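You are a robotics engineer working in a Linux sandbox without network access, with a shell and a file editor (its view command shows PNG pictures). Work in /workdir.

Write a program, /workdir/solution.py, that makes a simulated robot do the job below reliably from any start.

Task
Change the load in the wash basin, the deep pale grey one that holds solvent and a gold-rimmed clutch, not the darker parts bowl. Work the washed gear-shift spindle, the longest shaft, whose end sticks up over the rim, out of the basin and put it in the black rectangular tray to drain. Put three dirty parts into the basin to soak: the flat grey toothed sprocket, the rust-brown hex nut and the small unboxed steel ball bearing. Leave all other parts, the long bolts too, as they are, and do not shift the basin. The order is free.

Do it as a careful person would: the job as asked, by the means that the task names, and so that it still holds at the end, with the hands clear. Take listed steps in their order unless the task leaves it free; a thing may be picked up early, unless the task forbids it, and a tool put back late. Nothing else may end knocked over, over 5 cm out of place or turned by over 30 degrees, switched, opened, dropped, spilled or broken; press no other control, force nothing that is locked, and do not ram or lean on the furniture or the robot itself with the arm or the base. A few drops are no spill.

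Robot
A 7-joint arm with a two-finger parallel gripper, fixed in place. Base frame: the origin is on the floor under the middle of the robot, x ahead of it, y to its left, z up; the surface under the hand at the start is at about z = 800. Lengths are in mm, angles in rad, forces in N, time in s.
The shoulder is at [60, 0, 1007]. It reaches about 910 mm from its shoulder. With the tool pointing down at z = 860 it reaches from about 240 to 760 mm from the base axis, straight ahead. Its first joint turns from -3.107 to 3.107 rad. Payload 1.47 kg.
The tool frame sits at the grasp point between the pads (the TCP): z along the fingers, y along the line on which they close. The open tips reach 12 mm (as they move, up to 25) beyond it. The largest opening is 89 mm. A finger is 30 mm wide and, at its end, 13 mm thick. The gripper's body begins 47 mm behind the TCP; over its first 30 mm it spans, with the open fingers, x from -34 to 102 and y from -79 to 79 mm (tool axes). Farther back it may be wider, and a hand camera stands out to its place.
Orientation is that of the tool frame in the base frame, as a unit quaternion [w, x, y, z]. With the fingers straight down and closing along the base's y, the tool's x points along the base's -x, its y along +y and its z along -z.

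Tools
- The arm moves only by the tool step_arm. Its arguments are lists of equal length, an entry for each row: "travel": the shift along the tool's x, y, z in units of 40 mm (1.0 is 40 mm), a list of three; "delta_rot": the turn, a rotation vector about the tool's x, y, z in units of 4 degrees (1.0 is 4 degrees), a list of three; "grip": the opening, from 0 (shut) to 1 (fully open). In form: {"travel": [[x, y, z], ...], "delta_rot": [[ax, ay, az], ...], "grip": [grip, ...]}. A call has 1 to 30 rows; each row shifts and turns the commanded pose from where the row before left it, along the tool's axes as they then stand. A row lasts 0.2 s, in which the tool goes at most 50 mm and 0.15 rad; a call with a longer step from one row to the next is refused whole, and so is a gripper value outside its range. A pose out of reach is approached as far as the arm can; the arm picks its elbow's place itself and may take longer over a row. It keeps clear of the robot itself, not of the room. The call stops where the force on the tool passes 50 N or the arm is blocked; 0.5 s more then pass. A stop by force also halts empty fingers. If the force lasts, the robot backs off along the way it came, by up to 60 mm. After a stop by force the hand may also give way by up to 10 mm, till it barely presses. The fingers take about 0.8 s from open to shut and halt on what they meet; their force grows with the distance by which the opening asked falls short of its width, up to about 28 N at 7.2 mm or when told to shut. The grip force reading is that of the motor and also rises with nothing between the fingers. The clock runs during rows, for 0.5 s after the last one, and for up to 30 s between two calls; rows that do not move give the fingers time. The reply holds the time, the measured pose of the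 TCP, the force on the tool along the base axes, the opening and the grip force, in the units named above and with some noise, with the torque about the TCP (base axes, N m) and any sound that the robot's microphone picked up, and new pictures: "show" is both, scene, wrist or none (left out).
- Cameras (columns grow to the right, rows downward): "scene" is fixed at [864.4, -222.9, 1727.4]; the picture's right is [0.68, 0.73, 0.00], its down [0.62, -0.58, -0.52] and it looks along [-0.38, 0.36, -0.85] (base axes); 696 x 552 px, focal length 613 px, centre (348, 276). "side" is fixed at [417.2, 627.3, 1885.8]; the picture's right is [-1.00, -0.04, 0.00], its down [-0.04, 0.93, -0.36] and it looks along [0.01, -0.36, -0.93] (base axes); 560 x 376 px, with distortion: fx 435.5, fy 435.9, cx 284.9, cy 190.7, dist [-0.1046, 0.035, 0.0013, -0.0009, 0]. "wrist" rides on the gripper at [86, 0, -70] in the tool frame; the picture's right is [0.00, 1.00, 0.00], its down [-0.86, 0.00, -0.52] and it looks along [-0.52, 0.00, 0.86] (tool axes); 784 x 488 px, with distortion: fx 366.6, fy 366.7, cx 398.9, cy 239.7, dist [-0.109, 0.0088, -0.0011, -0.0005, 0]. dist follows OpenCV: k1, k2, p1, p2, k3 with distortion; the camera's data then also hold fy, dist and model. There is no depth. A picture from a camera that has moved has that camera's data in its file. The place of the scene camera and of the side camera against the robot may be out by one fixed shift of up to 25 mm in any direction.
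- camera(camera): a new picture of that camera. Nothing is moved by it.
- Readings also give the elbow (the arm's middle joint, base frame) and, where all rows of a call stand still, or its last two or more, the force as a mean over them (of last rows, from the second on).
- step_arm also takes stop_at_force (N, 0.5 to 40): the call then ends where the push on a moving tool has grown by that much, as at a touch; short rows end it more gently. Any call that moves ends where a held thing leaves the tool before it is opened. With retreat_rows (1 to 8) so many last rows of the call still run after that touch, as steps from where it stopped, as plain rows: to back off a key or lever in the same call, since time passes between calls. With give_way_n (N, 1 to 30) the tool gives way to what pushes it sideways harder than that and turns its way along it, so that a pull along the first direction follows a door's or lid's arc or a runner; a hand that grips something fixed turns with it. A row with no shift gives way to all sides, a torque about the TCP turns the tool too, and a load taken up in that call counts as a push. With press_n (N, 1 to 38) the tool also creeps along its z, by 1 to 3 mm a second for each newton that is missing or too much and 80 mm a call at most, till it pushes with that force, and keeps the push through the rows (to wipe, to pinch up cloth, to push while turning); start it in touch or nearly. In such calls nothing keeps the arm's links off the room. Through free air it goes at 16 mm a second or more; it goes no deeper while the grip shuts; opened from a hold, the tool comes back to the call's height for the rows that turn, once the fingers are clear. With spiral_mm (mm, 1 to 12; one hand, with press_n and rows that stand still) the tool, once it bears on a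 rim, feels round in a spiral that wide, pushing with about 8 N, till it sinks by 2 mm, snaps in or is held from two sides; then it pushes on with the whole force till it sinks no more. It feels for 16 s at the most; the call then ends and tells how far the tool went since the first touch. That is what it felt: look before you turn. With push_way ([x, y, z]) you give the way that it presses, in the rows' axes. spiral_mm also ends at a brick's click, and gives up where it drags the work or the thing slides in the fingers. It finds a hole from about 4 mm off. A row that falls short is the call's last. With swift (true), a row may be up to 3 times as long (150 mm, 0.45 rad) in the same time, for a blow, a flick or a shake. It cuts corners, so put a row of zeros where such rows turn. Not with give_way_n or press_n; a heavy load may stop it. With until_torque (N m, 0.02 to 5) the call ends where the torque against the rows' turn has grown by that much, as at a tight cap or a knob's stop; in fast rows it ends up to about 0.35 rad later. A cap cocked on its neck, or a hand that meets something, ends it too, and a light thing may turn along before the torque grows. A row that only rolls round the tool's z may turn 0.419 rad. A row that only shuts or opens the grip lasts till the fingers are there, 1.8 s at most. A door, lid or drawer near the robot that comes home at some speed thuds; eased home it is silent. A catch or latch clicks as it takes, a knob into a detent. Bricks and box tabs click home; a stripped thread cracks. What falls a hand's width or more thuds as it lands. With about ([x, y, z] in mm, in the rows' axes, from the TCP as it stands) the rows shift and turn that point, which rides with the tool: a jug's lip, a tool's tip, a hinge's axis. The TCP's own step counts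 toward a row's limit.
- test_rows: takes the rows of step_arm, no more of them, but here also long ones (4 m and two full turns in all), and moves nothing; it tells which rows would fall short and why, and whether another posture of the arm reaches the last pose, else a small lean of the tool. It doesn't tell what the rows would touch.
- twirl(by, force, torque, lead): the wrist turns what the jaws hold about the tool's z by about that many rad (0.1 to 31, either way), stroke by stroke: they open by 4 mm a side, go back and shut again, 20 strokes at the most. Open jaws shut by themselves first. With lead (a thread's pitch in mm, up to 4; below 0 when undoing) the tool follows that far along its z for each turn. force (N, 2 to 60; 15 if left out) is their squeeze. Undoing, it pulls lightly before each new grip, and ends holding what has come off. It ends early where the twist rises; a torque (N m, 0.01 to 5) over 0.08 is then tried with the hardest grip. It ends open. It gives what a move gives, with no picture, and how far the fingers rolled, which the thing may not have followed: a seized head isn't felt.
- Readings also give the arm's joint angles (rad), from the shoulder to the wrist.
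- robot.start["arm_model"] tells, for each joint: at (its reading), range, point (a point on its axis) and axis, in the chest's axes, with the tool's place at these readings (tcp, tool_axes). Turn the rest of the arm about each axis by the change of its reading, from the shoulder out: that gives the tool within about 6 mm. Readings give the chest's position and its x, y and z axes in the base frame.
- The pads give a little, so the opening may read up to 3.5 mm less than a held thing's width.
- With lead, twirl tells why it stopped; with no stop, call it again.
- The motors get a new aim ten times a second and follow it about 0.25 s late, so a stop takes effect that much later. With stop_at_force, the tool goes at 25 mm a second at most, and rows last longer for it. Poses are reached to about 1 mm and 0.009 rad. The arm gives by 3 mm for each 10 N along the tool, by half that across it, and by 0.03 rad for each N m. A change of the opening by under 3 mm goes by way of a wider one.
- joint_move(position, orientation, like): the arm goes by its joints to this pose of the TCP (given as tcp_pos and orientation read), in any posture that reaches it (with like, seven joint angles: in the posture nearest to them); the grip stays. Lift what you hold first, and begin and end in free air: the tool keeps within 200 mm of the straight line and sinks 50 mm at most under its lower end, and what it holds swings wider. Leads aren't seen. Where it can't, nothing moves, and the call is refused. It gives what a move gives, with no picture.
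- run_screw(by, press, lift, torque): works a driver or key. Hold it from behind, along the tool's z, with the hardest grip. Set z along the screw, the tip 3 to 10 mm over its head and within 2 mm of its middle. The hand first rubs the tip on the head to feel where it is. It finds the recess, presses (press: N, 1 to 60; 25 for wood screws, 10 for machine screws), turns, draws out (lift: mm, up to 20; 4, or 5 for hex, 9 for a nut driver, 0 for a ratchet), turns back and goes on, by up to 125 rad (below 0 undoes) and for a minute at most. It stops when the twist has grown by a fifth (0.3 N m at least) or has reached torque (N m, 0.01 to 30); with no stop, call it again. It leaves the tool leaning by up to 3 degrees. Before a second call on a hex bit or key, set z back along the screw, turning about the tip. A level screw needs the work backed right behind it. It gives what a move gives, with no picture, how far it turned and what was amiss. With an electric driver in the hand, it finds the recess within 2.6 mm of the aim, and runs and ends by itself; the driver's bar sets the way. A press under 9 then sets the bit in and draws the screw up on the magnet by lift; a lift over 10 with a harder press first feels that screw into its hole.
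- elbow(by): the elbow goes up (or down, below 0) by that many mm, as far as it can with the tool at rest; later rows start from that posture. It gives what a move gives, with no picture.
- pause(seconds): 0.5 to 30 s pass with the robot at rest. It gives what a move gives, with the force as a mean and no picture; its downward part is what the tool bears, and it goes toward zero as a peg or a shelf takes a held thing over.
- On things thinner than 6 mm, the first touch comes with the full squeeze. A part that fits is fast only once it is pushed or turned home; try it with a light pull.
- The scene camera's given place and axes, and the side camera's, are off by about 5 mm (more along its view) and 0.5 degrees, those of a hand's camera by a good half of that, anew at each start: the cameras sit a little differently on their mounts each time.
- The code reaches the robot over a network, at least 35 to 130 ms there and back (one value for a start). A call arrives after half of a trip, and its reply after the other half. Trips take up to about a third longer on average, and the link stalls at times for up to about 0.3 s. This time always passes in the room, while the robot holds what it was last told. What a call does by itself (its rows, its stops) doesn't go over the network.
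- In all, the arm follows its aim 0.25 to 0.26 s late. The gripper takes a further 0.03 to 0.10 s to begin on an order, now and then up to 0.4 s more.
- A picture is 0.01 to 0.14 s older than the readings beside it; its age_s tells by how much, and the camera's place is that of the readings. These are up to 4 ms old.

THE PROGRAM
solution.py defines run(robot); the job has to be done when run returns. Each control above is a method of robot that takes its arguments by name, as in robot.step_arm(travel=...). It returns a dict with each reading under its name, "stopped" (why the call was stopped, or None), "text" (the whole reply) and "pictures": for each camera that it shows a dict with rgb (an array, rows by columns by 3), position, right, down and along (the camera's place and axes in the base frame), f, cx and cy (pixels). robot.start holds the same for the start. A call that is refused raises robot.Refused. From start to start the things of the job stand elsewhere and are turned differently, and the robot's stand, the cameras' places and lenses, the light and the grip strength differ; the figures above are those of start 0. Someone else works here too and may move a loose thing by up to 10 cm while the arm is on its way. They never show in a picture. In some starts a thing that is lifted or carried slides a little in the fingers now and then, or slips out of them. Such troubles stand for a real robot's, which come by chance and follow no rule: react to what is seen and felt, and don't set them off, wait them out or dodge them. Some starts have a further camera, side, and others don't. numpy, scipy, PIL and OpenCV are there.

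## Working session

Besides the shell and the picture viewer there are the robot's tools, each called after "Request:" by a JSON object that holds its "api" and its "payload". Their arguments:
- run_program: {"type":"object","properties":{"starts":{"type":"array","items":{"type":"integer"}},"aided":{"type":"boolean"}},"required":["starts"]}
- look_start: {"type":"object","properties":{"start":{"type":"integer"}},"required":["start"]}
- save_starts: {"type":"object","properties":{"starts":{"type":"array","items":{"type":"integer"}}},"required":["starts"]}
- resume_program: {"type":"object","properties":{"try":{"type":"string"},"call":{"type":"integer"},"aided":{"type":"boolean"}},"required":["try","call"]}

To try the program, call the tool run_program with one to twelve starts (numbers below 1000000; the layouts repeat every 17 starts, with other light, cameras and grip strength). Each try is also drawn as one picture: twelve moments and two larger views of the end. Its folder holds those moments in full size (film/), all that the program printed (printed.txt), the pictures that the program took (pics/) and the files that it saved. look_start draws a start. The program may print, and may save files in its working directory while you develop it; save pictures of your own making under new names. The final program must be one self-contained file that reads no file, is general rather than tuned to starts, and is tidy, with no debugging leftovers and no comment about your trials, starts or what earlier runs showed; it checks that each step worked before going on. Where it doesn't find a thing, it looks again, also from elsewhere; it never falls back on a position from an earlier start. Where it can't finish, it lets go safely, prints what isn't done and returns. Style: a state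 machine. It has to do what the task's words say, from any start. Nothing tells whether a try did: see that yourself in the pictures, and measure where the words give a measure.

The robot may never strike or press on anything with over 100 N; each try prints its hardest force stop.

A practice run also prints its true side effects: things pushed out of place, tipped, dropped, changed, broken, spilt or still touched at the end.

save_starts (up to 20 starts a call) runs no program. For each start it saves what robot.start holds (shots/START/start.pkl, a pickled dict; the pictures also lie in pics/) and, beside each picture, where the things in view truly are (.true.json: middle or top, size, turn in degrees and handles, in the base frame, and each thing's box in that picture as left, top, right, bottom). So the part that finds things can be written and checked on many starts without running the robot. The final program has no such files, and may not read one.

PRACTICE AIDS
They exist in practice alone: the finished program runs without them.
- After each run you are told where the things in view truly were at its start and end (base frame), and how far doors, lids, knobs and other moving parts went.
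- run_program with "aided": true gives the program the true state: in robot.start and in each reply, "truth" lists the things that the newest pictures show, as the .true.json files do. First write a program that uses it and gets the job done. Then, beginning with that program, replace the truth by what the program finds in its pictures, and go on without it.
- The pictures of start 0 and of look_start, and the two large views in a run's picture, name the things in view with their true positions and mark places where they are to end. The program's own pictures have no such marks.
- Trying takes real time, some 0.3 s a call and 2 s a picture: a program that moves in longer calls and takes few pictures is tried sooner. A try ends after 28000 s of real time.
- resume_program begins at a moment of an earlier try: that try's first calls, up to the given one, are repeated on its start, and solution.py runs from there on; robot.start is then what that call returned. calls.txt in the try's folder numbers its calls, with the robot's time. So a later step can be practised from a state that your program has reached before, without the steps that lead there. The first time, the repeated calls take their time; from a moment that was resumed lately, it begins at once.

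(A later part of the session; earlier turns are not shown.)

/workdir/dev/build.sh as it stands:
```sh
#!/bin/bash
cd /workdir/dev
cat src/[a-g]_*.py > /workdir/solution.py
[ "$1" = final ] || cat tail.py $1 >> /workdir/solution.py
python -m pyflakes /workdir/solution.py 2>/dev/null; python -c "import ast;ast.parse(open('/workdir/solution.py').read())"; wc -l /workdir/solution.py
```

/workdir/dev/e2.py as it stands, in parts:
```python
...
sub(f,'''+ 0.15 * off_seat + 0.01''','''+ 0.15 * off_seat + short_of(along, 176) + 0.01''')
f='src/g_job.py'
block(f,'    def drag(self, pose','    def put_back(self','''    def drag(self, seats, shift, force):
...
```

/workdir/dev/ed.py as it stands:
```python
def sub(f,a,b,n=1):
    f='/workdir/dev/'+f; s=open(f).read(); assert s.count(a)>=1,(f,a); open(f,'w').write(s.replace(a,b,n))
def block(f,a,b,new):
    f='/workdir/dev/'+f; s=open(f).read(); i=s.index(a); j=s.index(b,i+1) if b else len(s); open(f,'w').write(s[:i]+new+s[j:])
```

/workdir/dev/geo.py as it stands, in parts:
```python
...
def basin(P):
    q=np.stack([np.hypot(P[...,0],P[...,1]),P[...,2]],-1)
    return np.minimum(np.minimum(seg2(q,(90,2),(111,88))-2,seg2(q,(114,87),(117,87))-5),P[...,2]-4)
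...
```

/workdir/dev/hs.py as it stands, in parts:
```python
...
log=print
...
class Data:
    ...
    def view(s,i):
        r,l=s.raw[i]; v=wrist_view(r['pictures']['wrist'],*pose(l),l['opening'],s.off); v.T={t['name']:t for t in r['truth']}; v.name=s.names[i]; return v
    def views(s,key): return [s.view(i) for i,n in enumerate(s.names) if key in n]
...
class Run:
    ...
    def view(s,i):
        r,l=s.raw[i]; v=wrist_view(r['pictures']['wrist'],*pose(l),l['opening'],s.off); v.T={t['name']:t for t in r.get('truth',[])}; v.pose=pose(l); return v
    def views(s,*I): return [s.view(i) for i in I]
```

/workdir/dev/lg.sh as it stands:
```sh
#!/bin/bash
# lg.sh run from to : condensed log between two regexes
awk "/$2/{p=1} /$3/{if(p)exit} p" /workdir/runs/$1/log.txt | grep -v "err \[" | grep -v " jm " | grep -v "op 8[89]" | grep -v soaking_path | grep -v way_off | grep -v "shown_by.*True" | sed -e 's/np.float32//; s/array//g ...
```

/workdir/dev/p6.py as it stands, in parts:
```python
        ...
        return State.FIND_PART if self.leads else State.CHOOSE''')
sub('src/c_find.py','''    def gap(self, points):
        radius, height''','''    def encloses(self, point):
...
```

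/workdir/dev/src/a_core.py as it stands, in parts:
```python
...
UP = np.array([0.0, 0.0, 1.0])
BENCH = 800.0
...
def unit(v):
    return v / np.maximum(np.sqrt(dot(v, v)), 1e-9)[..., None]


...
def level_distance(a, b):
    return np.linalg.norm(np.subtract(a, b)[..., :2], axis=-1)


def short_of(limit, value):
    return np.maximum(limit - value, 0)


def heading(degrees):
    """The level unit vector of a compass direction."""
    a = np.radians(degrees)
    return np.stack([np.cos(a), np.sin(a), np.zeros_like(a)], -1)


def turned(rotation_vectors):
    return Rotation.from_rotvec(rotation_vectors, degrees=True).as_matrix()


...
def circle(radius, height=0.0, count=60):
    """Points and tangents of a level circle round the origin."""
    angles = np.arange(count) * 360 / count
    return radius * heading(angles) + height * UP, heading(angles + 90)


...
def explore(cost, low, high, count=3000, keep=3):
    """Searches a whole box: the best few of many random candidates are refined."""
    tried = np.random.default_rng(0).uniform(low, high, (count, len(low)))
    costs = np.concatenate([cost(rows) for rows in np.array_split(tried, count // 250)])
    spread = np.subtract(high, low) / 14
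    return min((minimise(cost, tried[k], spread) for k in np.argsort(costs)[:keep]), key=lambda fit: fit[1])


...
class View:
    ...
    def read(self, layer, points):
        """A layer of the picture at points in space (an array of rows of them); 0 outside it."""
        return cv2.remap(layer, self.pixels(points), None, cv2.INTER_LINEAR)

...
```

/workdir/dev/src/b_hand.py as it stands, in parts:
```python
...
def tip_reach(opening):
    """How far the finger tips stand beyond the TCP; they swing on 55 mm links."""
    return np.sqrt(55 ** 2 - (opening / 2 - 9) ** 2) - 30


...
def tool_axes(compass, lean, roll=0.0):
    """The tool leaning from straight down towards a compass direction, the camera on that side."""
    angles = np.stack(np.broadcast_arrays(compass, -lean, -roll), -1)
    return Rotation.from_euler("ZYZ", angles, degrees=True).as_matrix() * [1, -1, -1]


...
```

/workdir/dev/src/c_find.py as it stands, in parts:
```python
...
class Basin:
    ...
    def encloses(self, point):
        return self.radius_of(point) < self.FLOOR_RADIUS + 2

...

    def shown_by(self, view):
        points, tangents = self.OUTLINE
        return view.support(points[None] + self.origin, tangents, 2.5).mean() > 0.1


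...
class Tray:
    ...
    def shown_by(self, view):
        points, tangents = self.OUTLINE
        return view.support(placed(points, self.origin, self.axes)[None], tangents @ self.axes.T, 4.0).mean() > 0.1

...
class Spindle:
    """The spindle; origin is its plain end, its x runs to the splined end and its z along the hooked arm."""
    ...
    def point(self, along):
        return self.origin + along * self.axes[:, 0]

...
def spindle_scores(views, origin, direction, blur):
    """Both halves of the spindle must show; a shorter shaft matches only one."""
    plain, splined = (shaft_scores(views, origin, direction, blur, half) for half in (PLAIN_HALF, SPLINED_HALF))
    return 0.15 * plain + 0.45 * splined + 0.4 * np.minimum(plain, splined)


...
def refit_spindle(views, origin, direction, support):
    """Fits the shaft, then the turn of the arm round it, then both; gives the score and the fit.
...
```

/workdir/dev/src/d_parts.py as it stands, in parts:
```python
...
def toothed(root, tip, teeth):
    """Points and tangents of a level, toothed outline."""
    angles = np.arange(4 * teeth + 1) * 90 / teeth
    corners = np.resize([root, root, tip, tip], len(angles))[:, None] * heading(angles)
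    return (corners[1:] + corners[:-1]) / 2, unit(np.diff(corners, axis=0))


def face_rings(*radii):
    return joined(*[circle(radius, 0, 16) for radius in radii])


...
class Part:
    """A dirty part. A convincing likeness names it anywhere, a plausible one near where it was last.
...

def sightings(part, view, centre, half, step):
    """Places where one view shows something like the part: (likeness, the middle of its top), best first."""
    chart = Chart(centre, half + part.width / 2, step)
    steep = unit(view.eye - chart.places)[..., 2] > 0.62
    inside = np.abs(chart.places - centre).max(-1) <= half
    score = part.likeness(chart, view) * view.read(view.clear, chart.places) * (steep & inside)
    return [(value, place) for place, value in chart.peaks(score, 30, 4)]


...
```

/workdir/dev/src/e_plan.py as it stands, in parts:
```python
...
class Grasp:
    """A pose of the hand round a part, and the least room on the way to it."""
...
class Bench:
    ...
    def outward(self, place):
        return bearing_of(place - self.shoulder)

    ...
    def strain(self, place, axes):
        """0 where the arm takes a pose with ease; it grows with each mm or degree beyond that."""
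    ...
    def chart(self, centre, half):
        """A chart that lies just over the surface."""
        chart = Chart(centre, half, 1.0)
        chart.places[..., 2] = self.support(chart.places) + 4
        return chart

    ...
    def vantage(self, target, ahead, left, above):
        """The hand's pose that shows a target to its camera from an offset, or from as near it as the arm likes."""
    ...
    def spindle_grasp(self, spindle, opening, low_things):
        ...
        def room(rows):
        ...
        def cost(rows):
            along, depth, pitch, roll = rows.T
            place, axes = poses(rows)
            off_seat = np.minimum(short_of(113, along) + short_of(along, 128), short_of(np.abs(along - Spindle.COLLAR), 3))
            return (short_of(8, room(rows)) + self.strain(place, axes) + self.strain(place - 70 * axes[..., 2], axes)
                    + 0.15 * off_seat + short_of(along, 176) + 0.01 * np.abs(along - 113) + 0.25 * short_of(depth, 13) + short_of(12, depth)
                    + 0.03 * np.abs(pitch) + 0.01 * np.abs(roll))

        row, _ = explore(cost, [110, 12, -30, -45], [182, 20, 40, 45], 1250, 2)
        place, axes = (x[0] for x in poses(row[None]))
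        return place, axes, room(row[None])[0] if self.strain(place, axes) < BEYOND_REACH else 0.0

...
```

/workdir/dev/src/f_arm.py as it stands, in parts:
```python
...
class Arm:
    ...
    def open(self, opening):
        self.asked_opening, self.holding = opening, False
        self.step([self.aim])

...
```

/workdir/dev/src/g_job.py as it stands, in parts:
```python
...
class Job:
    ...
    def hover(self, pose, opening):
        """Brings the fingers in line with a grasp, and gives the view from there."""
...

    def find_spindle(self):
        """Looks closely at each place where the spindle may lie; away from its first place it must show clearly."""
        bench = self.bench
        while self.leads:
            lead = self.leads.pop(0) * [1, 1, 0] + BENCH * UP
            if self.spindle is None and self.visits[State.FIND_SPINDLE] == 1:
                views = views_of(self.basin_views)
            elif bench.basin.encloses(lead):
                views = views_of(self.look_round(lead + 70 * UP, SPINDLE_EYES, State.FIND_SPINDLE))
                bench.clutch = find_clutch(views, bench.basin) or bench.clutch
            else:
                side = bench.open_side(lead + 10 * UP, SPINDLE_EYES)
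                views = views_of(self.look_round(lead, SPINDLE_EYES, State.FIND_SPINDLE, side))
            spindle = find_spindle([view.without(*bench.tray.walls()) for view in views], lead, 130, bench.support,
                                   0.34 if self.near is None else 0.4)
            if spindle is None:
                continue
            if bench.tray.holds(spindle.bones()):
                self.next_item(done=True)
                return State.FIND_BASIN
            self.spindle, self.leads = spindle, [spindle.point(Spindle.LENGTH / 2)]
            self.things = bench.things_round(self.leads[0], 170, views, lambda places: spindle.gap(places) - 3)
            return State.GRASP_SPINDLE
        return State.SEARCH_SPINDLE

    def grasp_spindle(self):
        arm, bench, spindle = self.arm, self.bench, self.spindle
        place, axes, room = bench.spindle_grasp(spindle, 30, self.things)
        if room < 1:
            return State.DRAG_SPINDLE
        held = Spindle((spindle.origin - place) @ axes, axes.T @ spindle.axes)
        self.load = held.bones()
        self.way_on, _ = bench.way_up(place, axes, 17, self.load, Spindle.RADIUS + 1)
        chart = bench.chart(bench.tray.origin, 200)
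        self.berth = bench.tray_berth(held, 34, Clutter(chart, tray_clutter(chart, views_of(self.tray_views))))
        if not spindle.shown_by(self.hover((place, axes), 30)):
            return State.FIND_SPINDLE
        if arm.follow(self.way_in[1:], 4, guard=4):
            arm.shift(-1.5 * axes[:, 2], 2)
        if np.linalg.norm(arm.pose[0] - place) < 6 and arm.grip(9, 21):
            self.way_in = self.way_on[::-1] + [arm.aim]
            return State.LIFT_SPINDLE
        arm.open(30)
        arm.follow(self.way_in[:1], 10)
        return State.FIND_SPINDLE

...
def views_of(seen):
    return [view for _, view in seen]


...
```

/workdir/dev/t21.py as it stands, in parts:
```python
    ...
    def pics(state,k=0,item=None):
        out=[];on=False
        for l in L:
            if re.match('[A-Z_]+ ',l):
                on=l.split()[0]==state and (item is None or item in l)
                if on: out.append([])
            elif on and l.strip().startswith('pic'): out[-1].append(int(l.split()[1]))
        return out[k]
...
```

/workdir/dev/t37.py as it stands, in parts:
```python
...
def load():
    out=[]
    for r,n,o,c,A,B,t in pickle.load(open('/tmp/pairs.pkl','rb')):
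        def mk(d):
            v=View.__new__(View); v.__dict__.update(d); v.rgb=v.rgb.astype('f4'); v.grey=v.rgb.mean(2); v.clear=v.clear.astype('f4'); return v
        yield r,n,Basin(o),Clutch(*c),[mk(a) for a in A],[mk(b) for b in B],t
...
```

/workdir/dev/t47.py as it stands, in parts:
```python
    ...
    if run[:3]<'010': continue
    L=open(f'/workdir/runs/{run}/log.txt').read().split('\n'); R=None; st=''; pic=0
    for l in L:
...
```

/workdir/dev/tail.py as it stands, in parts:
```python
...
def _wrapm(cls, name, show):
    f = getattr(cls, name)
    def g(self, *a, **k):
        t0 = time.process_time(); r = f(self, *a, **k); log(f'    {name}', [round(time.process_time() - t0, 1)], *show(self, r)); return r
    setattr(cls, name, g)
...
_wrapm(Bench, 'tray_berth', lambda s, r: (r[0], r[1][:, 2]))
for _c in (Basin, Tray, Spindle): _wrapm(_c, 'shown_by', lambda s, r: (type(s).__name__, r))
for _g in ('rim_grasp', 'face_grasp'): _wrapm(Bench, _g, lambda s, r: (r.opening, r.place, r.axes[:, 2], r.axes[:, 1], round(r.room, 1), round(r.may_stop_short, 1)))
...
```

```bash
cd /workdir/dev; python sumy.py 026; grep -n -B8 -A6 "passed\|blocked" ../runs/026_start125/log.txt | cut -c1-260 | head -60
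```

```text
026_start120 SURVEY G:spin SLIP@LAY_S[650.2,323.6,1010.0] G:spin DRAG_SPINDLE G:spin touch@GRASP_S SEARCH_SPINDLE G:spin DRAG_SPINDLE G:spin DRAG_SPINDLE G:spin SLIP@LIFT_[678.2,295.1,851.5] G:spin f G:spr h61 SLIP@CARRY[649.5,183.3,943.9] f f G:spr h56 f G:bal h40 SLIP@CARRY[805.3,150.8,948.9] f G:hex h29 SLIP@CARRY[580.5,189.3,946.2] f SEARCH_PART f G:hex h39
026_start121 SURVEY G:spin SLIP@LAY_S[727.2,282.9,1013.1] G:spin f G:spr h59 SLIP@CARRY[450.1,254.1,934.2] f G:spr h60 f G:spr h58 touch@RELEASE f G:bal h70 SLIP@CARRY[680.7,173.1,953.3] f f G:bal h29 f G:hex h61 SLIP@CARRY[632.7,162.7,946.8] f SEARCH_PART f G:hex h62
026_start122 SURVEY G:spin SLIP@LAY_S[679.0,353.9,1008.6] SEARCH_SPINDLE G:spin G:spin G:spin G:spin G:spin G:spin G:spin G:spin G:spin G:spin GIVE_UP f G:spr h60 SLIP@CARRY[507.7,289.6,936.4] f G:spr h59 touch@RELEASE f G:bal h76 SLIP@CARRY[771.4,200.1,944.0] f G:hex h33 SLIP@CARRY[601.4,239.3,941.2] f SEARCH_PART f G:hex h31
026_start123 SURVEY G:spin SLIP@LAY_S[738.7,370.4,1012.4] G:spin f G:spr h60 SLIP@CARRY[685.0,257.3,946.6] f G:spr h63 f G:spr h65 f G:bal h66 SLIP@CARRY[546.6,264.6,944.1] f G:bal h36 f G:hex h60 SLIP@CARRY[703.0,254.0,949.6] f G:hex h63
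026_start124 SURVEY G:spin SLIP@LAY_S[729.9,281.6,1010.6] G:spin f G:spr h60 SLIP@CARRY[450.0,253.2,936.9] f G:spr h60 f G:bal h64 SLIP@CARRY[403.9,69.3,937.5] f G:bal h64 f G:hex h29 SLIP@CARRY[641.8,190.5,949.8] f f G:hex h47
026_start125 SURVEY G:spin SLIP@LAY_S[680.4,356.7,1009.1] G:spin DRAG_SPINDLE HARD@DRAG_SPINDLE SEARCH_SPINDLE G:spin DRAG_SPINDLE G:spin DRAG_SPINDLE G:spin touch@GRASP_S f G:spr h61 SLIP@CARRY[566.9,270.2,941.2] f f G:spr h59 f G:bal h48 SLIP@CARRY[619.8,204.2,948.4] f f G:bal DRAG_PART f G:bal h77 f G:bal h34 f G:hex h64 SLIP@CARRY[582.8,223.7,946.4] f G:hex h64
116-          err [ 0.15 -0.51 -0.32] [ 0.03  0.23 -0.01]
117-      . 62 jm 149.9 [655.3, 268.9, 920.3] F [-0.8, 0.5, -0.2] op 0.1 j3 -0.134 
118-          err [ 0.05 -0.51 -0.22] [0.51, 0.693, -0.134, 1.196, 0.087, 1.255, 0.634]
119-      pic 17
120-      . 64 step13g3 153.2 [654.4, 270.1, 860.2] F [0.9, -0.6, -0.4] op 0.1 j3 -0.126 
121-          err [-0.85  0.69 -0.32] [ 0.01  0.11 -0.01]
122-      . 65 step14g2.5 155.5 [654.7, 269.2, 849.9] F [0.2, 0.5, 0.1] op 0.1 j3 -0.124 stopped in row 9: the force on the tool changed by as much as was aske
123-          err [-0.55 -0.21 -0.02] [ 0.03  0.23 -0.01]
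124:      . 66 step17 157.5 [664.6, 282.4, 847.1] F [-0.7, -0.1, 1.7] op 0.1 j3 -0.12 stopped in row 7: the force on the tool passed its limit at 50 N (the 
125-      . 67 step5 159.1 [664.3, 281.6, 907.7] F [0.4, -0.3, -0.8] op 0.1 j3 -0.122 
126-FIND_SPINDLE 159.1 spindle
127-      . 68 step10 161.7 [561.7, 380.2, 1003.3] F [-0.2, 0.1, -0.4] op 88.9 j3 -0.002 
128-      . 69 jm 162.5 [561.8, 379.3, 1003.2] F [0.6, -0.4, 0.5] op 88.9 j3 -0.075 
129-          err [ 0.01 -0.93  0.29] [0.738, 0.255, -0.075, 1.745, -0.096, 0.77, 0.286]
130-      pic 18
```

```bash
cd /workdir/dev; ./lg.sh 026_start122 "fault" "FIND_PART" 190 | grep -v "step[0-9]* " | head -70
```

```text
 . 47 fault 109.3 [679.0, 353.9, 1008.6] F [0.0, -0.6, -0.2] op 0.0  INJECTED the held thing left the tool 
FIND_SPINDLE 109.3 spindle
 pic 13 TRUE gear-shift spindle [621.0, 330.0, 806.0] 80.0 10
 TRUE drain tray [488.0, 350.0, 832.0] 180.0 4
 TRUE front sprocket [449.0, 304.0, 812.0] -178.0 4
 TRUE rusty nut [442.0, 220.0, 814.0] -178.0 4
 pic 14 pic 15 pic 16 find_spindle [11.0] None 
SEARCH_SPINDLE 125.8 spindle
 pic 17 pic 18 pic 19 pic 20 pic 21 spindle_leads [0.0] [([627.14, 372.42, 815. ], dtype=float32), ([381.88, 386.79, 815. ], dtype=float32), ([920.73, 293.14, 815. ], dtype=float32)] 
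FIND_SPINDLE 161.4 spindle
 pic 22 pic 23 pic 24 pic 25 find_clutch [1.5] Clutch(centre=([772.51, 239. , 860.59]), axis=([-0.43, 0.42, 0.8 ])) 
 find_spindle [10.8] None 
 pic 26 pic 27 pic 28 pic 29 find_spindle [11.1] None 
 pic 30 pic 31 pic 32 pic 33 find_spindle [10.8] Spindle(origin=([294.44, 231.33, 838.68]), axes=([[-0.07, 0.93, -0.36], [ 1. , 0.09, 0.04], [ 0.07, -0.35, -0.93]])) 
GRASP_SPINDLE 228.3 spindle
 spindle_grasp [7.8] [286.14 342.97 858.4 ] [-0. 0.07 -1. ] 19.783922076605563
 tray_berth [2.4] [518.12 344.96 848.69] [ 0.34 -0.01 -0.94]
 . 112 step1g5 257.7 [285.5, 338.5, 928.4] F [-0.1, -0.4, 0.8] op 29.7  
 pic 34 . 115 step18g4 263.2 [286.4, 342.9, 858.2] F [1.1, -0.3, -0.1] op 29.7  
FIND_SPINDLE 267.9 spindle
 pic 35 pic 36 pic 37 pic 38 find_spindle [10.8] Spindle(origin=([247.94, 497.59, 828.98]), axes=([[ 0.07, 0.99, 0.14], [-0.99, 0.08, -0.06], [-0.07, -0.13, 0.99]])) 
GRASP_SPINDLE 281.5 spindle
 spindle_grasp [8.2] [247.34 382.41 836.52] [ 0.46 0.07 -0.88] 8.0
 tray_berth [2.1] [517.22 343.59 840.42] [ 0.07 0.02 -1. ]
 . 132 step11g5 312.6 [214.4, 377.7, 898.5] F [-0.2, -0.4, 0.2] op 30.0  
 pic 39 . 135 step18g4 317.9 [247.8, 382.7, 836.2] F [-0.3, 0.4, 0.8] op 30.0  
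FIND_SPINDLE 322.6 spindle
 pic 40 pic 41 pic 42 pic 43 find_spindle [11.0] Spindle(origin=([248.25, 495.21, 828.42]), axes=([[ 0.06, 0.91, 0.42], [-1. , 0.08, -0.03], [-0.06, -0.41, 0.91]])) 
GRASP_SPINDLE 337.1 spindle
 spindle_grasp [7.8] [248.23 379.75 838.74] [ 0.38 0.07 -0.92] 8.054140746316534
 tray_berth [2.1] [517.84 342.96 840.65] [ 0.08 0. -1. ]
 . 152 step9g5 367.5 [221.2, 375.0, 903.5] F [-0.2, 0.3, -0.1] op 29.9  
 pic 44 . 155 step18g4 372.9 [248.5, 380.0, 838.2] F [1.0, 0.2, -0.6] op 29.9  
FIND_SPINDLE 377.0 spindle
 pic 45 pic 46 pic 47 pic 48 find_spindle [11.0] Spindle(origin=([247.88, 502.01, 826.65]), axes=([[ 0.05, 1. , 0.04], [-1. , 0.05, -0.03], [-0.03, -0.04, 1. ]])) 
GRASP_SPINDLE 390.6 spindle
 spindle_grasp [7.7] [248.11 388.49 839.86] [ 0.31 0.02 -0.95] 8.0
 tray_berth [2.0] [517.25 342.61 840.14] [ 0.07 0.02 -1. ]
 . 172 step7g5 420.3 [226.4, 388.0, 907.1] F [0.5, -0.2, 0.8] op 30.4  
 pic 49 . 175 step18g4 425.7 [248.1, 387.8, 840.2] F [-0.4, -0.6, -0.2] op 30.4  
FIND_SPINDLE 430.4 spindle
 pic 50 pic 51 pic 52 pic 53 find_spindle [10.8] Spindle(origin=([247.32, 496.34, 827.94]), axes=([[ 0.05, 0.98, 0.2 ], [-1. , 0.06, -0.05], [-0.06, -0.2 , 0.98]])) 
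GRASP_SPINDLE 444.1 spindle
 spindle_grasp [8.9] [245.01 383. 837.13] [ 0.43 0.04 -0.9 ] 8.0
 tray_berth [2.1] [517.23 342.27 839.77] [ 0.07 0.03 -1. ]
 . 192 step10g5 476.2 [214.7, 380.8, 900.2] F [0.1, 0.6, 0.4] op 30.4  
 pic 54 . 195 step18g4 481.5 [244.8, 382.9, 837.1] F [1.0, 1.0, 0.2] op 30.4  
FIND_SPINDLE 486.2 spindle
 pic 55 pic 56 pic 57 pic 58 find_spindle [11.1] Spindle(origin=([247.24, 500.11, 826.82]), axes=([[ 0.04, 0.98, 0.21], [-1. , 0.05, -0.03], [-0.04, -0.21, 0.98]])) 
GRASP_SPINDLE 500.7 spindle
 spindle_grasp [8.0] [244.98 384.88 838.73] [ 0.38 0.05 -0.92] 8.0
 tray_berth [2.2] [517.62 343.39 840.37] [ 0.09 -0. -1. ]
 . 212 step9g5 531.5 [217.9, 381.5, 903.3] F [0.3, -0.1, 0.2] op 30.6  
 pic 59 . 215 step18g4 536.8 [244.7, 385.2, 837.9] F [1.1, -0.8, -0.2] op 30.6  
FIND_SPINDLE 541.3 spindle
 pic 60 pic 61 pic 62 pic 63 find_spindle [10.4] Spindle(origin=([246.9 , 501.2 , 826.01]), axes=([[ 0.03, 1. , 0.04], [-1. , 0.03, -0.03], [-0.03, -0.03, 1. ]])) 
GRASP_SPINDLE 555.0 spindle
 spindle_grasp [8.3] [244.69 385.63 839.92] [ 0.31 0.01 -0.95] 8.0
 tray_berth [2.2] [517.16 343.74 840.46] [ 0.07 0.02 -1. ]
 . 232 step7g5 584.8 [223.1, 385.2, 905.7] F [0.5, 0.4, -0.2] op 30.4  
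 pic 64 . 235 step18g4 590.2 [245.2, 385.5, 839.6] F [0.5, -0.1, 0.4] op 30.4  
FIND_SPINDLE 594.5 spindle
 pic 65 pic 66 pic 67 pic 68 find_spindle [11.1] Spindle(origin=([246.35, 497.09, 828.6 ]), axes=([[ 0.03, 1. , 0.05], [-1. , 0.03, -0.06], [-0.06, -0.04, 1. ]])) 
GRASP_SPINDLE 608.0 spindle
 spindle_grasp [9.8] [241.37 379.87 837.59] [ 0.44 0.07 -0.9 ] 8.050855017316053
 tray_berth [2.9] [517.92 343.18 840.68] [ 0.09 -0. -1. ]
 . 252 step10g5 642.6 [211.2, 375.0, 900.4] F [-0.9, -0.3, -0.4] op 30.3  
 pic 69 . 255 step18g4 647.9 [241.6, 380.3, 837.2] F [0.1, 0.1, -0.1] op 30.3  
FIND_SPINDLE 652.6 spindle
 pic 70 pic 71 pic 72 pic 73 find_spindle [10.6] Spindle(origin=([246.36, 499.2 , 828.13]), axes=([[ 0.02, 0.9 , 0.43], [-1. , 0.04, -0.04], [-0.05, -0.43, 0.9 ]])) 
```

```bash
cd /workdir/dev; sed -n '100,126p' ../runs/026_start125/log.txt | cut -c1-420; grep -n "^66\|^ *66" ../runs/026_start125/calls.txt | cut -c1-600; grep "find_spindle" ../runs/026_start122/log.txt | cut -c1-60
```

```text
      . 54 step6 119.0 [702.8, 220.7, 1002.8] F [-1.2, -1.1, -1.0] op 88.8 j3 0.229 
      . 55 jm 119.9 [703.1, 220.3, 1003.3] F [0.2, 0.6, 0.4] op 88.8 j3 0.063 
          err [-0.23  0.22  0.39] [0.258, 0.433, 0.063, 1.496, 0.073, 0.84, -0.248]
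      pic 15
      . 57 step10 122.6 [656.4, 372.7, 1021.5] F [-0.4, -0.1, 0.1] op 88.8 j3 0.072 
      . 58 jm 123.4 [655.8, 371.7, 1022.6] F [1.4, -0.3, 0.2] op 88.8 j3 0.003 
          err [-0.18 -0.22  0.21] [0.559, 0.67, 0.003, 1.005, -0.01, 1.236, 0.044]
      pic 16
    find_spindle [11.2] Spindle(origin=array([618.78, 177.12, 832.34]), axes=array([[ 0.36,  0.06, -0.93],       [ 0.92, -0.15,  0.35],       [-0.12, -0.99, -0.11]])) 
GRASP_SPINDLE 123.4 spindle
    spindle_grasp [9.3] [662.45 299.77 827.31] [ 0.25 -0.37 -0.89] -1.5333861346522326
DRAG_SPINDLE 123.4 spindle
    open_way [0.0] [0.56 0.83 0.  ]
    drag_stroke [0.4] (array([655.25, 269.41, 850.52]), array([ 0.,  0., -1.]), array([-0.25, -0.97,  0.  ]), array([27.91, 41.48,  0.  ]))
      . 60 step9 148.4 [654.2, 268.7, 924.3] F [-0.1, 0.7, 0.8] op 0.1 j3 -0.134 
      . 61 step1g5 149.1 [655.4, 268.9, 920.2] F [0.4, 0.3, -0.4] op 0.1 j3 -0.133 
          err [ 0.15 -0.51 -0.32] [ 0.03  0.23 -0.01]
      . 62 jm 149.9 [655.3, 268.9, 920.3] F [-0.8, 0.5, -0.2] op 0.1 j3 -0.134 
          err [ 0.05 -0.51 -0.22] [0.51, 0.693, -0.134, 1.196, 0.087, 1.255, 0.634]
      pic 17
      . 64 step13g3 153.2 [654.4, 270.1, 860.2] F [0.9, -0.6, -0.4] op 0.1 j3 -0.126 
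          err [-0.85  0.69 -0.32] [ 0.01  0.11 -0.01]
      . 65 step14g2.5 155.5 [654.7, 269.2, 849.9] F [0.2, 0.5, 0.1] op 0.1 j3 -0.124 stopped in row 9: the force on the tool changed by as much as was aske
          err [-0.55 -0.21 -0.02] [ 0.03  0.23 -0.01]
      . 66 step17 157.5 [664.6, 282.4, 847.1] F [-0.7, -0.1, 1.7] op 0.1 j3 -0.12 stopped in row 7: the force on the tool passed its limit at 50 N (the 
      . 67 step5 159.1 [664.3, 281.6, 907.7] F [0.4, -0.3, -0.8] op 0.1 j3 -0.122 
FIND_SPINDLE 159.1 spindle
66:66 157.5 s step_arm
    find_spindle [8.3] Spindle(origin=array([766.42, 124.43,
    find_spindle [11.0] None 
    find_spindle [10.8] None 
    find_spindle [11.1] None 
    find_spindle [10.8] Spindle(origin=array([294.44, 231.33
    find_spindle [10.8] Spindle(origin=array([247.94, 497.59
    find_spindle [11.0] Spindle(origin=array([248.25, 495.21
    find_spindle [11.0] Spindle(origin=array([247.88, 502.01
    find_spindle [10.8] Spindle(origin=array([247.32, 496.34
    find_spindle [11.1] Spindle(origin=array([247.24, 500.11
    find_spindle [10.4] Spindle(origin=array([246.9 , 501.2 
    find_spindle [11.1] Spindle(origin=array([246.35, 497.09
    find_spindle [10.6] Spindle(origin=array([246.36, 499.2 
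    find_spindle [10.8] Spindle(origin=array([246.19, 501.43
```

```bash
cd /workdir/dev; sed -n '124p' ../runs/026_start125/log.txt; python - <<'EOF'
import pickle
r,l=pickle.load(open('/workdir/runs/026_start125/018_wrist.pkl','rb')) if __import__('os').path.exists('/workdir/runs/026_start125/018_wrist.pkl') else (None,None)
print(l and l['text'][:300])
EOF
./lg.sh 026_start125 "fault" "FIND_PART" 190 | grep  "TRUE\|find_sp\|drag_\|step17\|^[A-Z]" | head -50; cat t65.py; cat hs.py
```

```text
      . 66 step17 157.5 [664.6, 282.4, 847.1] F [-0.7, -0.1, 1.7] op 0.1 j3 -0.12 stopped in row 7: the force on the tool passed its limit at 50 N (the 
t: 162.5
tcp_pos: [561.8, 379.3, 1003.2]
orientation: [-0.041, 0.958, 0.213, 0.185]
wrist_force: [0.6, -0.4, 0.5]
ft_torque: [0.04, 0.01, 0.01]
opening: 88.9
finger_force: 0.0
joint angles: [0.738, 0.255, -0.075, 1.745, -0.096, 0.77, 0.286]
elbow: [155.0, 81.3, 1276.3]
chest position: [-0.2, 0.2, 10
FIND_SPINDLE 107.3 spindle
 pic 13 TRUE gear-shift spindle [646.0, 288.0, 813.0] 69.0 16
 TRUE drain tray [490.0, 348.0, 832.0] 179.0 4
 TRUE front sprocket [449.0, 303.0, 812.0] -178.0 4
 TRUE rusty nut [442.0, 219.0, 814.0] -178.0 4
 pic 14 pic 15 pic 16 find_spindle [11.2] Spindle(origin=([618.78, 177.12, 832.34]), axes=([[ 0.36, 0.06, -0.93], [ 0.92, -0.15, 0.35], [-0.12, -0.99, -0.11]])) 
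GRASP_SPINDLE 123.4 spindle
DRAG_SPINDLE 123.4 spindle
 drag_stroke [0.4] (([655.25, 269.41, 850.52]), ([ 0., 0., -1.]), ([-0.25, -0.97, 0. ]), ([27.91, 41.48, 0. ]))
 . 66 step17 157.5 [664.6, 282.4, 847.1] F [-0.7, -0.1, 1.7] op 0.1  STOP 7: the force on the tool passed its limit at 50 N (the 
FIND_SPINDLE 159.1 spindle
 pic 18 TRUE gear-shift spindle [655.0, 300.0, 811.0] 69.0 14
 pic 19 pic 20 pic 21 find_spindle [11.0] None 
SEARCH_SPINDLE 172.4 spindle
FIND_SPINDLE 206.9 spindle
 find_spindle [10.6] None 
 pic 31 pic 32 pic 33 pic 34 find_spindle [11.2] Spindle(origin=([711.23, 401.02, 806.31]), axes=([[-0.36, 0.92, 0.12], [-0.93, -0.37, 0.06], [ 0.1 , -0.09, 0.99]])) 
GRASP_SPINDLE 249.9 spindle
DRAG_SPINDLE 249.9 spindle
 drag_stroke [0.4] (([663.82, 291.56, 848.02]), ([ 0.16, -0.07, -0.98]), ([-0.42, -0.91, 0. ]), ([38.19, 32.27, 0. ]))
 . 125 step17 286.7 [704.5, 323.1, 840.0] F [-2.7, -1.7, 7.5] op 0.0  
FIND_SPINDLE 288.1 spindle
 pic 36 TRUE gear-shift spindle [688.0, 327.0, 806.0] 70.0 10
 pic 37 pic 38 pic 39 find_spindle [11.2] Spindle(origin=([743.5 , 428.39, 806.02]), axes=([[-0.35, 0.93, 0.08], [-0.94, -0.35, -0. ], [ 0.03, -0.08, 1. ]])) 
GRASP_SPINDLE 303.3 spindle
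DRAG_SPINDLE 303.3 spindle
 drag_stroke [0.3] (([695.72, 325.74, 839.71]), ([ 0.16, -0.07, -0.98]), ([-0.4 , -0.92, 0. ]), ([-9.5 , 49.09, 0. ]))
 . 145 step17 339.0 [691.0, 371.6, 837.8] F [-0.6, -4.2, 10.0] op 0.0  
FIND_SPINDLE 340.5 spindle
 pic 41 TRUE gear-shift spindle [684.0, 369.0, 806.0] 71.0 10
 pic 42 pic 43 pic 44 find_spindle [10.7] Spindle(origin=([666.1 , 255.62, 809.7 ]), axes=([[ 0.29, 0.12, -0.95], [ 0.96, -0.04, 0.29], [-0. , -0.99, -0.12]])) 
GRASP_SPINDLE 354.2 spindle
LIFT_SPINDLE 392.2 spindle
LAY_SPINDLE 401.5 spindle
 pic 46 TRUE gear-shift spindle [527.0, 367.0, 957.0] -62.0 17
CHECK_SPINDLE 418.4 spindle
 pic 47 TRUE gear-shift spindle [529.0, 367.0, 820.0] -62.0 7
 pic 48 pic 49 find_spindle [8.0] Spindle(origin=([460.31, 461.65, 811.83]), axes=([[ 0.47, -0.03, 0.88], [-0.88, -0.08, 0.47], [ 0.05, -1. , -0.07]])) 
FIND_BASIN 429.8 sprocket
CHOOSE 447.1 sprocket
from hs import *
# t65.py run x,y,z half i j k ... : enlarged crops round a place
R=Run(sys.argv[1]); p=np.array(eval(sys.argv[2]),float); h=int(sys.argv[3]); ims=[]
for i in map(int,sys.argv[4:]):
    v=R.view(i); u=v.pixels(p).astype(int); im=cv2.copyMakeBorder(v.picture[...,::-1],300,300,300,300,0)[u[1]+300-h:u[1]+300+h,u[0]+300-h:u[0]+300+h]
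    im=cv2.resize(im,(320,320),interpolation=cv2.INTER_CUBIC); cv2.putText(im,str(i),(5,20),0,.7,(0,255,255),2); ims.append(im); print(i,v.eye-p)
sheet(ims,4)
import sys,glob,pickle,time,os
log=print
for f in sorted(glob.glob('/workdir/dev/src/[a-g]_*.py')): exec(compile(open(f).read(),f,'exec'))
from an1 import pose,spose
np.set_printoptions(precision=2,suppress=True,linewidth=200)
RUNS=[f'005_start{s}' for s in (1,3,4,9,11,12,13,15)]
class Data:
    def __init__(s,run):
        s.run=run; s.F=sorted(glob.glob(f'/workdir/runs/{run}/*wrist.pkl')); s.raw=[pickle.load(open(f,'rb')) for f in s.F]
        s.names=[os.path.basename(f)[:-10] for f in s.F]
        s.off=camera_offset([(r['pictures']['wrist'],*pose(l)) for r,l in s.raw[:4]])
    def view(s,i):
        r,l=s.raw[i]; v=wrist_view(r['pictures']['wrist'],*pose(l),l['opening'],s.off); v.T={t['name']:t for t in r['truth']}; v.name=s.names[i]; return v
    def views(s,key): return [s.view(i) for i,n in enumerate(s.names) if key in n]
def draw(v,*sets,sc=1):
    im=cv2.resize(v.rgb[...,::-1].astype('u1'),None,fx=sc,fy=sc,interpolation=cv2.INTER_CUBIC)
    for P,col in zip(sets,((0,0,255),(0,255,0),(255,255,0),(255,0,255),(0,255,255))):
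        for u in v.pixels(np.reshape(P,(-1,3))): cv2.circle(im,(int((u[0]+.5)*sc),int((u[1]+.5)*sc)),1,col,-1)
    return im
def sheet(ims,cols,out='/workdir/dev/a.png'):
    h=max(i.shape[0] for i in ims); w=max(i.shape[1] for i in ims); M=np.zeros((-(-len(ims)//cols)*h,cols*w,3),'u1')
    for k,i in enumerate(ims):
        if i.ndim==2: i=np.dstack([i]*3)
        M[k//cols*h:k//cols*h+i.shape[0],k%cols*w:k%cols*w+i.shape[1]]=np.clip(i,0,255)
    cv2.imwrite(out,M)
class Run:
    def __init__(s,run):
        s.run=run; s.F=sorted(glob.glob(f'/workdir/runs/{run}/[0-9][0-9][0-9]_wrist.pkl')); s.raw=[pickle.load(open(f,'rb')) for f in s.F]
        s.off=camera_offset([(r['pictures']['wrist'],*pose(l)) for r,l in s.raw[:6]])
    def view(s,i):
        r,l=s.raw[i]; v=wrist_view(r['pictures']['wrist'],*pose(l),l['opening'],s.off); v.T={t['name']:t for t in r.get('truth',[])}; v.pose=pose(l); return v
    def views(s,*I): return [s.view(i) for i in I]
```

```bash
cd /workdir/dev; cat > t71.py <<'EOF'
from hs import *
import re
for run in sorted(glob.glob('/workdir/runs/02[4-6]_start*')):
    run=os.path.basename(run); L=open(f'/workdir/runs/{run}/log.txt').read().split('\n'); R=Run(run); O=R.views(*range(6)); pics=[]; true=None
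    for l in L:
        if l.strip().startswith('pic'): pics.append(int(l.split()[1]))
        if 'TRUE gear' in l: true=np.array(eval(re.search(r'\[.*\]',l).group()))
        if 'find_spindle' in l and 'Spindle(' in l:
            sp=eval(l[l.index('Spindle('):].replace('array','np.array'))
            V=R.views(*pics[-3:]); 
            now=spindle_scores(V,sp.origin[None],sp.axes[None,:,0],1.6)[0]
            s=[spindle_scores([v],sp.origin[None],sp.axes[None,:,0],1.6)[0] for v in O]
            e=np.linalg.norm(sp.point(115)-true)
            if level_distance(sp.point(115),np.array([815,205,0]))>100: print(run,pics[-1],sp.point(115).round(),'err %.0f now %.2f'%(e,now),'then %.2f'%max(s),np.sort(s)[::-1][:3])
EOF
python t71.py
```

```text
024_start110 16 [757. 321. 885.] err 14 now 0.36 then 0.04 [0.04 0.   0.  ]
024_start110 21 [761. 329. 888.] err 17 now 0.49 then 0.01 [0.01 0.01 0.  ]
024_start110 26 [519. 410. 821.] err 15 now 0.43 then 0.02 [0.02 0.   0.  ]
024_start111 21 [520. 414. 819.] err 14 now 0.43 then 0.00 [ 0.  0. -0.]
024_start112 29 [687. 249. 808.] err 16 now 0.26 then 0.03 [0.03 0.02 0.01]
024_start112 33 [687. 249. 815.] err 15 now 0.31 then 0.02 [0.02 0.02 0.  ]
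024_start112 37 [687. 250. 811.] err 15 now 0.39 then 0.03 [0.03 0.03 0.02]
024_start112 41 [688. 249. 811.] err 16 now 0.33 then 0.04 [0.04 0.03 0.01]
024_start112 58 [688. 250. 814.] err 15 now 0.37 then 0.03 [0.03 0.02 0.01]
024_start112 62 [687. 249. 815.] err 14 now 0.34 then 0.02 [0.02 0.02 0.  ]
024_start113 21 [531. 406. 817.] err 11 now 0.49 then 0.00 [0. 0. 0.]
024_start114 29 [661. 499. 805.] err 16 now 0.39 then 0.05 [0.05 0.03 0.02]
024_start114 33 [662. 499. 807.] err 15 now 0.37 then 0.05 [0.05 0.04 0.03]
024_start114 37 [664. 498. 810.] err 11 now 0.32 then 0.06 [0.06 0.05 0.01]
024_start114 41 [664. 498. 809.] err 11 now 0.41 then 0.06 [0.06 0.04 0.04]
024_start114 45 [664. 498. 807.] err 13 now 0.38 then 0.06 [0.06 0.05 0.03]
024_start114 49 [664. 499. 809.] err 11 now 0.33 then 0.06 [0.06 0.05 0.01]
024_start114 53 [663. 499. 808.] err 13 now 0.40 then 0.08 [0.08 0.05 0.02]
024_start115 21 [501. 309. 817.] err 17 now 0.38 then 0.00 [ 0.   -0.   -0.01]
024_start116 16 [689. 313. 813.] err 13 now 0.38 then 0.01 [ 0.01  0.   -0.01]
024_start116 22 [690. 313. 807.] err 17 now 0.43 then 0.00 [ 0.  0. -0.]
024_start116 28 [693. 316. 808.] err 17 now 0.39 then 0.03 [0.03 0.01 0.  ]
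024_start116 51 [696. 314. 810.] err 15 now 0.36 then 0.02 [0.02 0.   0.  ]
024_start116 57 [697. 315. 807.] err 17 now 0.37 then 0.01 [0.01 0.   0.  ]
024_start116 61 [692. 313. 811.] err 10 now 0.31 then 0.02 [0.02 0.   0.  ]
024_start116 67 [694. 315. 808.] err 16 now 0.34 then 0.02 [0.02 0.   0.  ]
025_start112 16 [697. 324. 807.] err 17 now 0.34 then 0.10 [0.1  0.01 0.  ]
025_start112 21 [697. 325. 807.] err 17 now 0.31 then 0.10 [0.1  0.02 0.  ]
025_start112 26 [674. 356. 808.] err 13 now 0.43 then 0.00 [ 0.   -0.01 -0.01]
025_start112 31 [504. 367. 818.] err 16 now 0.45 then 0.01 [0.01 0.01 0.  ]
025_start114 16 [585. 487. 811.] err 14 now 0.36 then 0.04 [0.04 0.   0.  ]
025_start116 16 [684. 298. 807.] err 17 now 0.37 then 0.00 [ 0.   -0.   -0.02]
025_start116 21 [514. 300. 819.] err 14 now 0.44 then 0.05 [0.05 0.01 0.  ]
025_start117 89 [676. 257. 809.] err 14 now 0.37 then 0.05 [0.05 0.02 0.01]
025_start117 107 [686. 296. 814.] err 14 now 0.30 then 0.10 [0.1 0.  0. ]
025_start117 112 [682. 341. 808.] err 12 now 0.35 then 0.01 [ 0.01  0.   -0.01]
025_start117 130 [683. 342. 808.] err 16 now 0.34 then 0.01 [ 0.01  0.   -0.02]
025_start117 135 [506. 373. 819.] err 16 now 0.44 then 0.01 [0.01 0.   0.  ]
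025_start118 16 [676. 344. 809.] err 18 now 0.44 then 0.01 [0.01 0.01 0.  ]
025_start118 21 [690. 348. 809.] err 19 now 0.46 then 0.04 [0.04 0.02 0.  ]
025_start118 26 [718. 381. 807.] err 16 now 0.42 then 0.01 [0.01 0.   0.  ]
025_start118 31 [718. 382. 806.] err 15 now 0.45 then 0.02 [0.02 0.   0.  ]
025_start118 36 [718. 373. 810.] err 19 now 0.45 then 0.04 [0.04 0.03 0.  ]
025_start118 41 [520. 334. 820.] err 15 now 0.39 then 0.04 [0.04 0.01 0.  ]
025_start119 22 [498. 334. 820.] err 13 now 0.36 then 0.04 [0.04 0.04 0.  ]
026_start120 16 [665. 238. 807.] err 15 now 0.32 then 0.03 [0.03 0.02 0.02]
026_start120 21 [673. 284. 807.] err 15 now 0.31 then 0.02 [ 0.02 -0.01 -0.05]
026_start120 39 [672. 284. 808.] err 16 now 0.35 then 0.01 [ 0.01 -0.01 -0.03]
026_start120 44 [665. 331. 808.] err 16 now 0.43 then 0.02 [ 0.02  0.01 -0.02]
026_start120 49 [679. 286. 807.] err 16 now 0.34 then 0.01 [ 0.01  0.   -0.  ]
026_start120 54 [678. 288. 807.] err 18 now 0.32 then 0.01 [ 0.01 -0.   -0.01]
026_start120 59 [504. 314. 818.] err 15 now 0.39 then 0.01 [0.01 0.01 0.  ]
026_start121 21 [520. 301. 819.] err 17 now 0.40 then 0.02 [0.02 0.01 0.  ]
026_start122 33 [286. 346. 847.] err 337 now 0.42 then 0.24 [0.24 0.19 0.01]
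026_start122 38 [256. 384. 821.] err 369 now 0.38 then 0.39 [0.39 0.32 0.03]
026_start122 43 [255. 380. 822.] err 370 now 0.36 then 0.25 [0.25 0.24 0.01]
026_start122 48 [254. 387. 823.] err 372 now 0.36 then 0.13 [0.13 0.08 0.01]
026_start122 53 [253. 381. 821.] err 372 now 0.37 then 0.08 [0.08 0.08 0.  ]
026_start122 58 [252. 385. 822.] err 374 now 0.36 then 0.07 [0.07 0.03 0.  ]
026_start122 63 [250. 386. 823.] err 375 now 0.35 then 0.16 [0.16 0.09 0.  ]
026_start122 68 [250. 382. 822.] err 375 now 0.35 then 0.10 [0.1  0.08 0.  ]
026_start122 73 [249. 384. 822.] err 377 now 0.36 then 0.14 [0.14 0.07 0.  ]
026_start122 78 [247. 386. 822.] err 378 now 0.38 then 0.14 [0.14 0.04 0.  ]
026_start123 16 [773. 301. 887.] err 15 now 0.36 then 0.05 [0.05 0.03 0.02]
026_start123 21 [510. 426. 818.] err 15 now 0.44 then 0.01 [0.01 0.   0.  ]
026_start124 21 [506. 293. 819.] err 13 now 0.43 then 0.00 [ 0.   -0.   -0.01]
026_start125 16 [660. 283. 819.] err 16 now 0.35 then 0.03 [0.03 0.01 0.01]
026_start125 34 [670. 294. 818.] err 17 now 0.49 then 0.02 [0.02 0.02 0.02]
026_start125 39 [703. 320. 809.] err 17 now 0.44 then 0.11 [0.11 0.02 0.01]
026_start125 44 [699. 366. 810.] err 16 now 0.43 then 0.06 [0.06 0.02 0.02]
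026_start125 49 [514. 360. 818.] err 16 now 0.44 then 0.02 [0.02 0.01 0.  ]
```

```bash
cd /workdir/dev; python - <<'EOF'
from ed import *
sub('src/c_find.py','''    def shown_by(self, view):
        return spindle_scores([view], self.origin[None], self.axes[None, :, 0], 3.0)[0] > 0.05
''','''    def likeness(self, view, blur):
        return spindle_scores([view], self.origin[None], self.axes[None, :, 0], blur)[0]
''')
f='src/g_job.py'
sub(f,"        if not spindle.shown_by(self.hover((place, axes), 30)):","        if spindle.likeness(self.hover((place, axes), 30), 3.0) < 0.05:")
sub(f,'''            if spindle is None:
                continue
''','''            if spindle is None or self.lay_there_before(spindle):
                continue
''')
sub(f,'''    def find_spindle(self):
''','''    def lay_there_before(self, spindle):
        """Whether the survey showed a shaft at that place outside the basin, which makes it some other thing."""
        return (not self.bench.basin.encloses(spindle.point(Spindle.LENGTH / 2))
                and any(spindle.likeness(view, 1.6) > 0.17 for view in views_of(self.overviews)))

    def find_spindle(self):
''')
sub('tail.py',"for _c in (Basin, Tray, Spindle): _wrapm","_wrapm(Spindle, 'likeness', lambda s, r: (round(float(r), 2),))\nfor _c in (Basin, Tray): _wrapm")
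EOF
./build.sh final; awk 'length>120{print FILENAME":"FNR": "length": "$0}' src/*.py
```

```text
1964 /workdir/solution.py
src/a_core.py:63: 122:     return [(place + share * (goal[0] - place), axes @ turned(share * turn)) for share in np.arange(1, count + 1) / count]
src/c_find.py:91: 121:         gold.append(cv2.GaussianBlur(np.clip(yellow / 0.1 - 0.8, 0, 1) * np.clip(view.grey / 45 - 0.9, 0, 1), (0, 0), 5))
src/c_find.py:330: 122:     fits = sorted((refit_spindle(views, origin, way, support) for _, origin, way in guesses[:8]), key=lambda fit: -fit[0])
src/d_parts.py:101: 124: PARTS = (Part("sprocket", 60.0, 7.0, 50.0, sprocket_likeness, 0.42, 0.33, toothed(26, 29.7, 14), face_rings(9.5, 13.5, 22)),
src/d_parts.py:102: 124:          Part("ball bearing", 32.0, 9.0, 26.0, bearing_likeness, 0.62, 0.58, circle(16, 0, 24), face_rings(7.3, 9.8, 13.7)),
src/d_parts.py:170: 125:         for (points, tangents), shift, seen in ((rim, to_face, 1), (rim, -to_face, on_side), (face, to_face, np.abs(facing)),
src/e_plan.py:26: 121:             self.distance = (ndimage.distance_transform_edt(~taken) - ndimage.distance_transform_edt(taken)) * chart.step
src/e_plan.py:194: 123:             off_seat = np.minimum(short_of(113, along) + short_of(along, 128), short_of(np.abs(along - Spindle.COLLAR), 3))
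src/e_plan.py:196: 140:                     + 0.15 * off_seat + short_of(along, 176) + 0.01 * np.abs(along - 113) + 0.25 * short_of(depth, 13) + short_of(12, depth)
src/e_plan.py:243: 123:         return Rotation.align_vectors([normal], [UP])[0].as_matrix() @ tool_axes(self.outward(place) + twist, lean), normal
src/e_plan.py:303: 122:         place = centre + (depth - part.width / 2)[:, None] * unit(z - (z @ axis)[:, None] * axis) - tip_reach(opening) * z
src/e_plan.py:306: 124:         return Grasp(place[best], axes[best], room, opening, part.thickness - 3.5, part.thickness + 2, depth[best] - 6, 0.0)
src/f_arm.py:107: 121:         """Shuts the fingers, but no further than needed to find a thing of such a width; tells whether they hold one."""
src/g_job.py:123: 125:         """Takes the tray's views anew and fits it to them, since it rocks with its load; tells whether it is still there."""
src/g_job.py:170: 123:         poses = [bench.vantage(bench.shoulder * [1, 1, 0] + radius * heading(compass + turn) + BENCH * UP, ahead, 0, above)
```

```bash
cd /workdir/dev; cat > e3.py <<'EOF'
from ed import *
sub('src/a_core.py','''    return [(place + share * (goal[0] - place), axes @ turned(share * turn)) for share in np.arange(1, count + 1) / count]
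''','''    shares = np.arange(1, count + 1) / count
    return [(place + share * (goal[0] - place), axes @ turned(share * turn)) for share in shares]
''')
sub('src/c_find.py','''        gold.append(cv2.GaussianBlur(np.clip(yellow / 0.1 - 0.8, 0, 1) * np.clip(view.grey / 45 - 0.9, 0, 1), (0, 0), 5))
''','''        lit = np.clip(view.grey / 45 - 0.9, 0, 1)
        gold.append(cv2.GaussianBlur(np.clip(yellow / 0.1 - 0.8, 0, 1) * lit, (0, 0), 5))
''')
sub('src/c_find.py','''    fits = sorted((refit_spindle(views, origin, way, support) for _, origin, way in guesses[:8]), key=lambda fit: -fit[0])
''','''    fits = [refit_spindle(views, origin, way, support) for _, origin, way in guesses[:8]]
    fits.sort(key=lambda fit: -fit[0])
''')
block('src/d_parts.py','PARTS = (','def sightings','''PARTS = (Part("sprocket", 60.0, 7.0, 50.0, sprocket_likeness, 0.42, 0.33,
              toothed(26, 29.7, 14), face_rings(9.5, 13.5, 22)),
         Part("ball bearing", 32.0, 9.0, 26.0, bearing_likeness, 0.62, 0.58,
              circle(16, 0, 24), face_rings(7.3, 9.8, 13.7)),
         Part("hex nut", 23.0, 12.0, 9.0, nut_likeness, 0.62, 0.42))


''')
sub('src/d_parts.py','''        for (points, tangents), shift, seen in ((rim, to_face, 1), (rim, -to_face, on_side), (face, to_face, np.abs(facing)),
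                                                ((rim[0], axis), 0, on_side * (1 - np.abs(facing)))):
''','''        outlines = ((rim, to_face, 1), (rim, -to_face, on_side), (face, to_face, np.abs(facing)),
                    ((rim[0], axis), 0, on_side * (1 - np.abs(facing))))
        for (points, tangents), shift, seen in outlines:
''')
f='src/e_plan.py'
sub(f,'''            self.distance = (ndimage.distance_transform_edt(~taken) - ndimage.distance_transform_edt(taken)) * chart.step
''','''            outside, inside = ndimage.distance_transform_edt(~taken), ndimage.distance_transform_edt(taken)
            self.distance = (outside - inside) * chart.step
''')
block(f,'            off_seat = np.minimum','        row, _ = explore(cost, [110','''            off_seat = np.minimum(short_of(113, along) + short_of(along, 128),
                                  short_of(np.abs(along - Spindle.COLLAR), 3))
            return (short_of(8, room(rows)) + self.strain(place, axes) + self.strain(place - 70 * axes[..., 2], axes)
                    + 0.15 * off_seat + short_of(along, 176) + 0.01 * np.abs(along - 113)
                    + 0.25 * short_of(depth, 13) + short_of(12, depth) + 0.03 * np.abs(pitch) + 0.01 * np.abs(roll))

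''')
sub(f,'''        return Rotation.align_vectors([normal], [UP])[0].as_matrix() @ tool_axes(self.outward(place) + twist, lean), normal
''','''        tilt = Rotation.align_vectors([normal], [UP])[0].as_matrix()
        return tilt @ tool_axes(self.outward(place) + twist, lean), normal
''')
sub(f,'''        place = centre + (depth - part.width / 2)[:, None] * unit(z - (z @ axis)[:, None] * axis) - tip_reach(opening) * z
''','''        inward = unit(z - (z @ axis)[:, None] * axis)
        place = centre + (depth - part.width / 2)[:, None] * inward - tip_reach(opening) * z
''')
sub(f,'''        return Grasp(place[best], axes[best], room, opening, part.thickness - 3.5, part.thickness + 2, depth[best] - 6, 0.0)
''','''        return Grasp(place[best], axes[best], room, opening, part.thickness - 3.5, part.thickness + 2,
                     depth[best] - 6, 0.0)
''')
sub('src/f_arm.py','''"""Shuts the fingers, but no further than needed to find a thing of such a width; tells whether they hold one."""''','''"""Shuts the fingers no further than needed to find a thing of such a width; tells whether they hold one."""''')
f='src/g_job.py'
sub(f,'''"""Takes the tray's views anew and fits it to them, since it rocks with its load; tells whether it is still there."""''','''"""Fits the tray to new views, since it rocks with its load; tells whether it is still there."""''')
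sub(f,'''        poses = [bench.vantage(bench.shoulder * [1, 1, 0] + radius * heading(compass + turn) + BENCH * UP, ahead, 0, above)
''','''        foot = bench.shoulder * [1, 1, 0] + BENCH * UP
        poses = [bench.vantage(foot + radius * heading(compass + turn), ahead, 0, above)
''')
EOF
python e3.py; ./build.sh;  awk 'length>120{print FILENAME":"FNR": "length": "$0}' src/*.py; mkdir -p old/v7; cp src/* old/v7/
```

```text
2050 /workdir/solution.py
```

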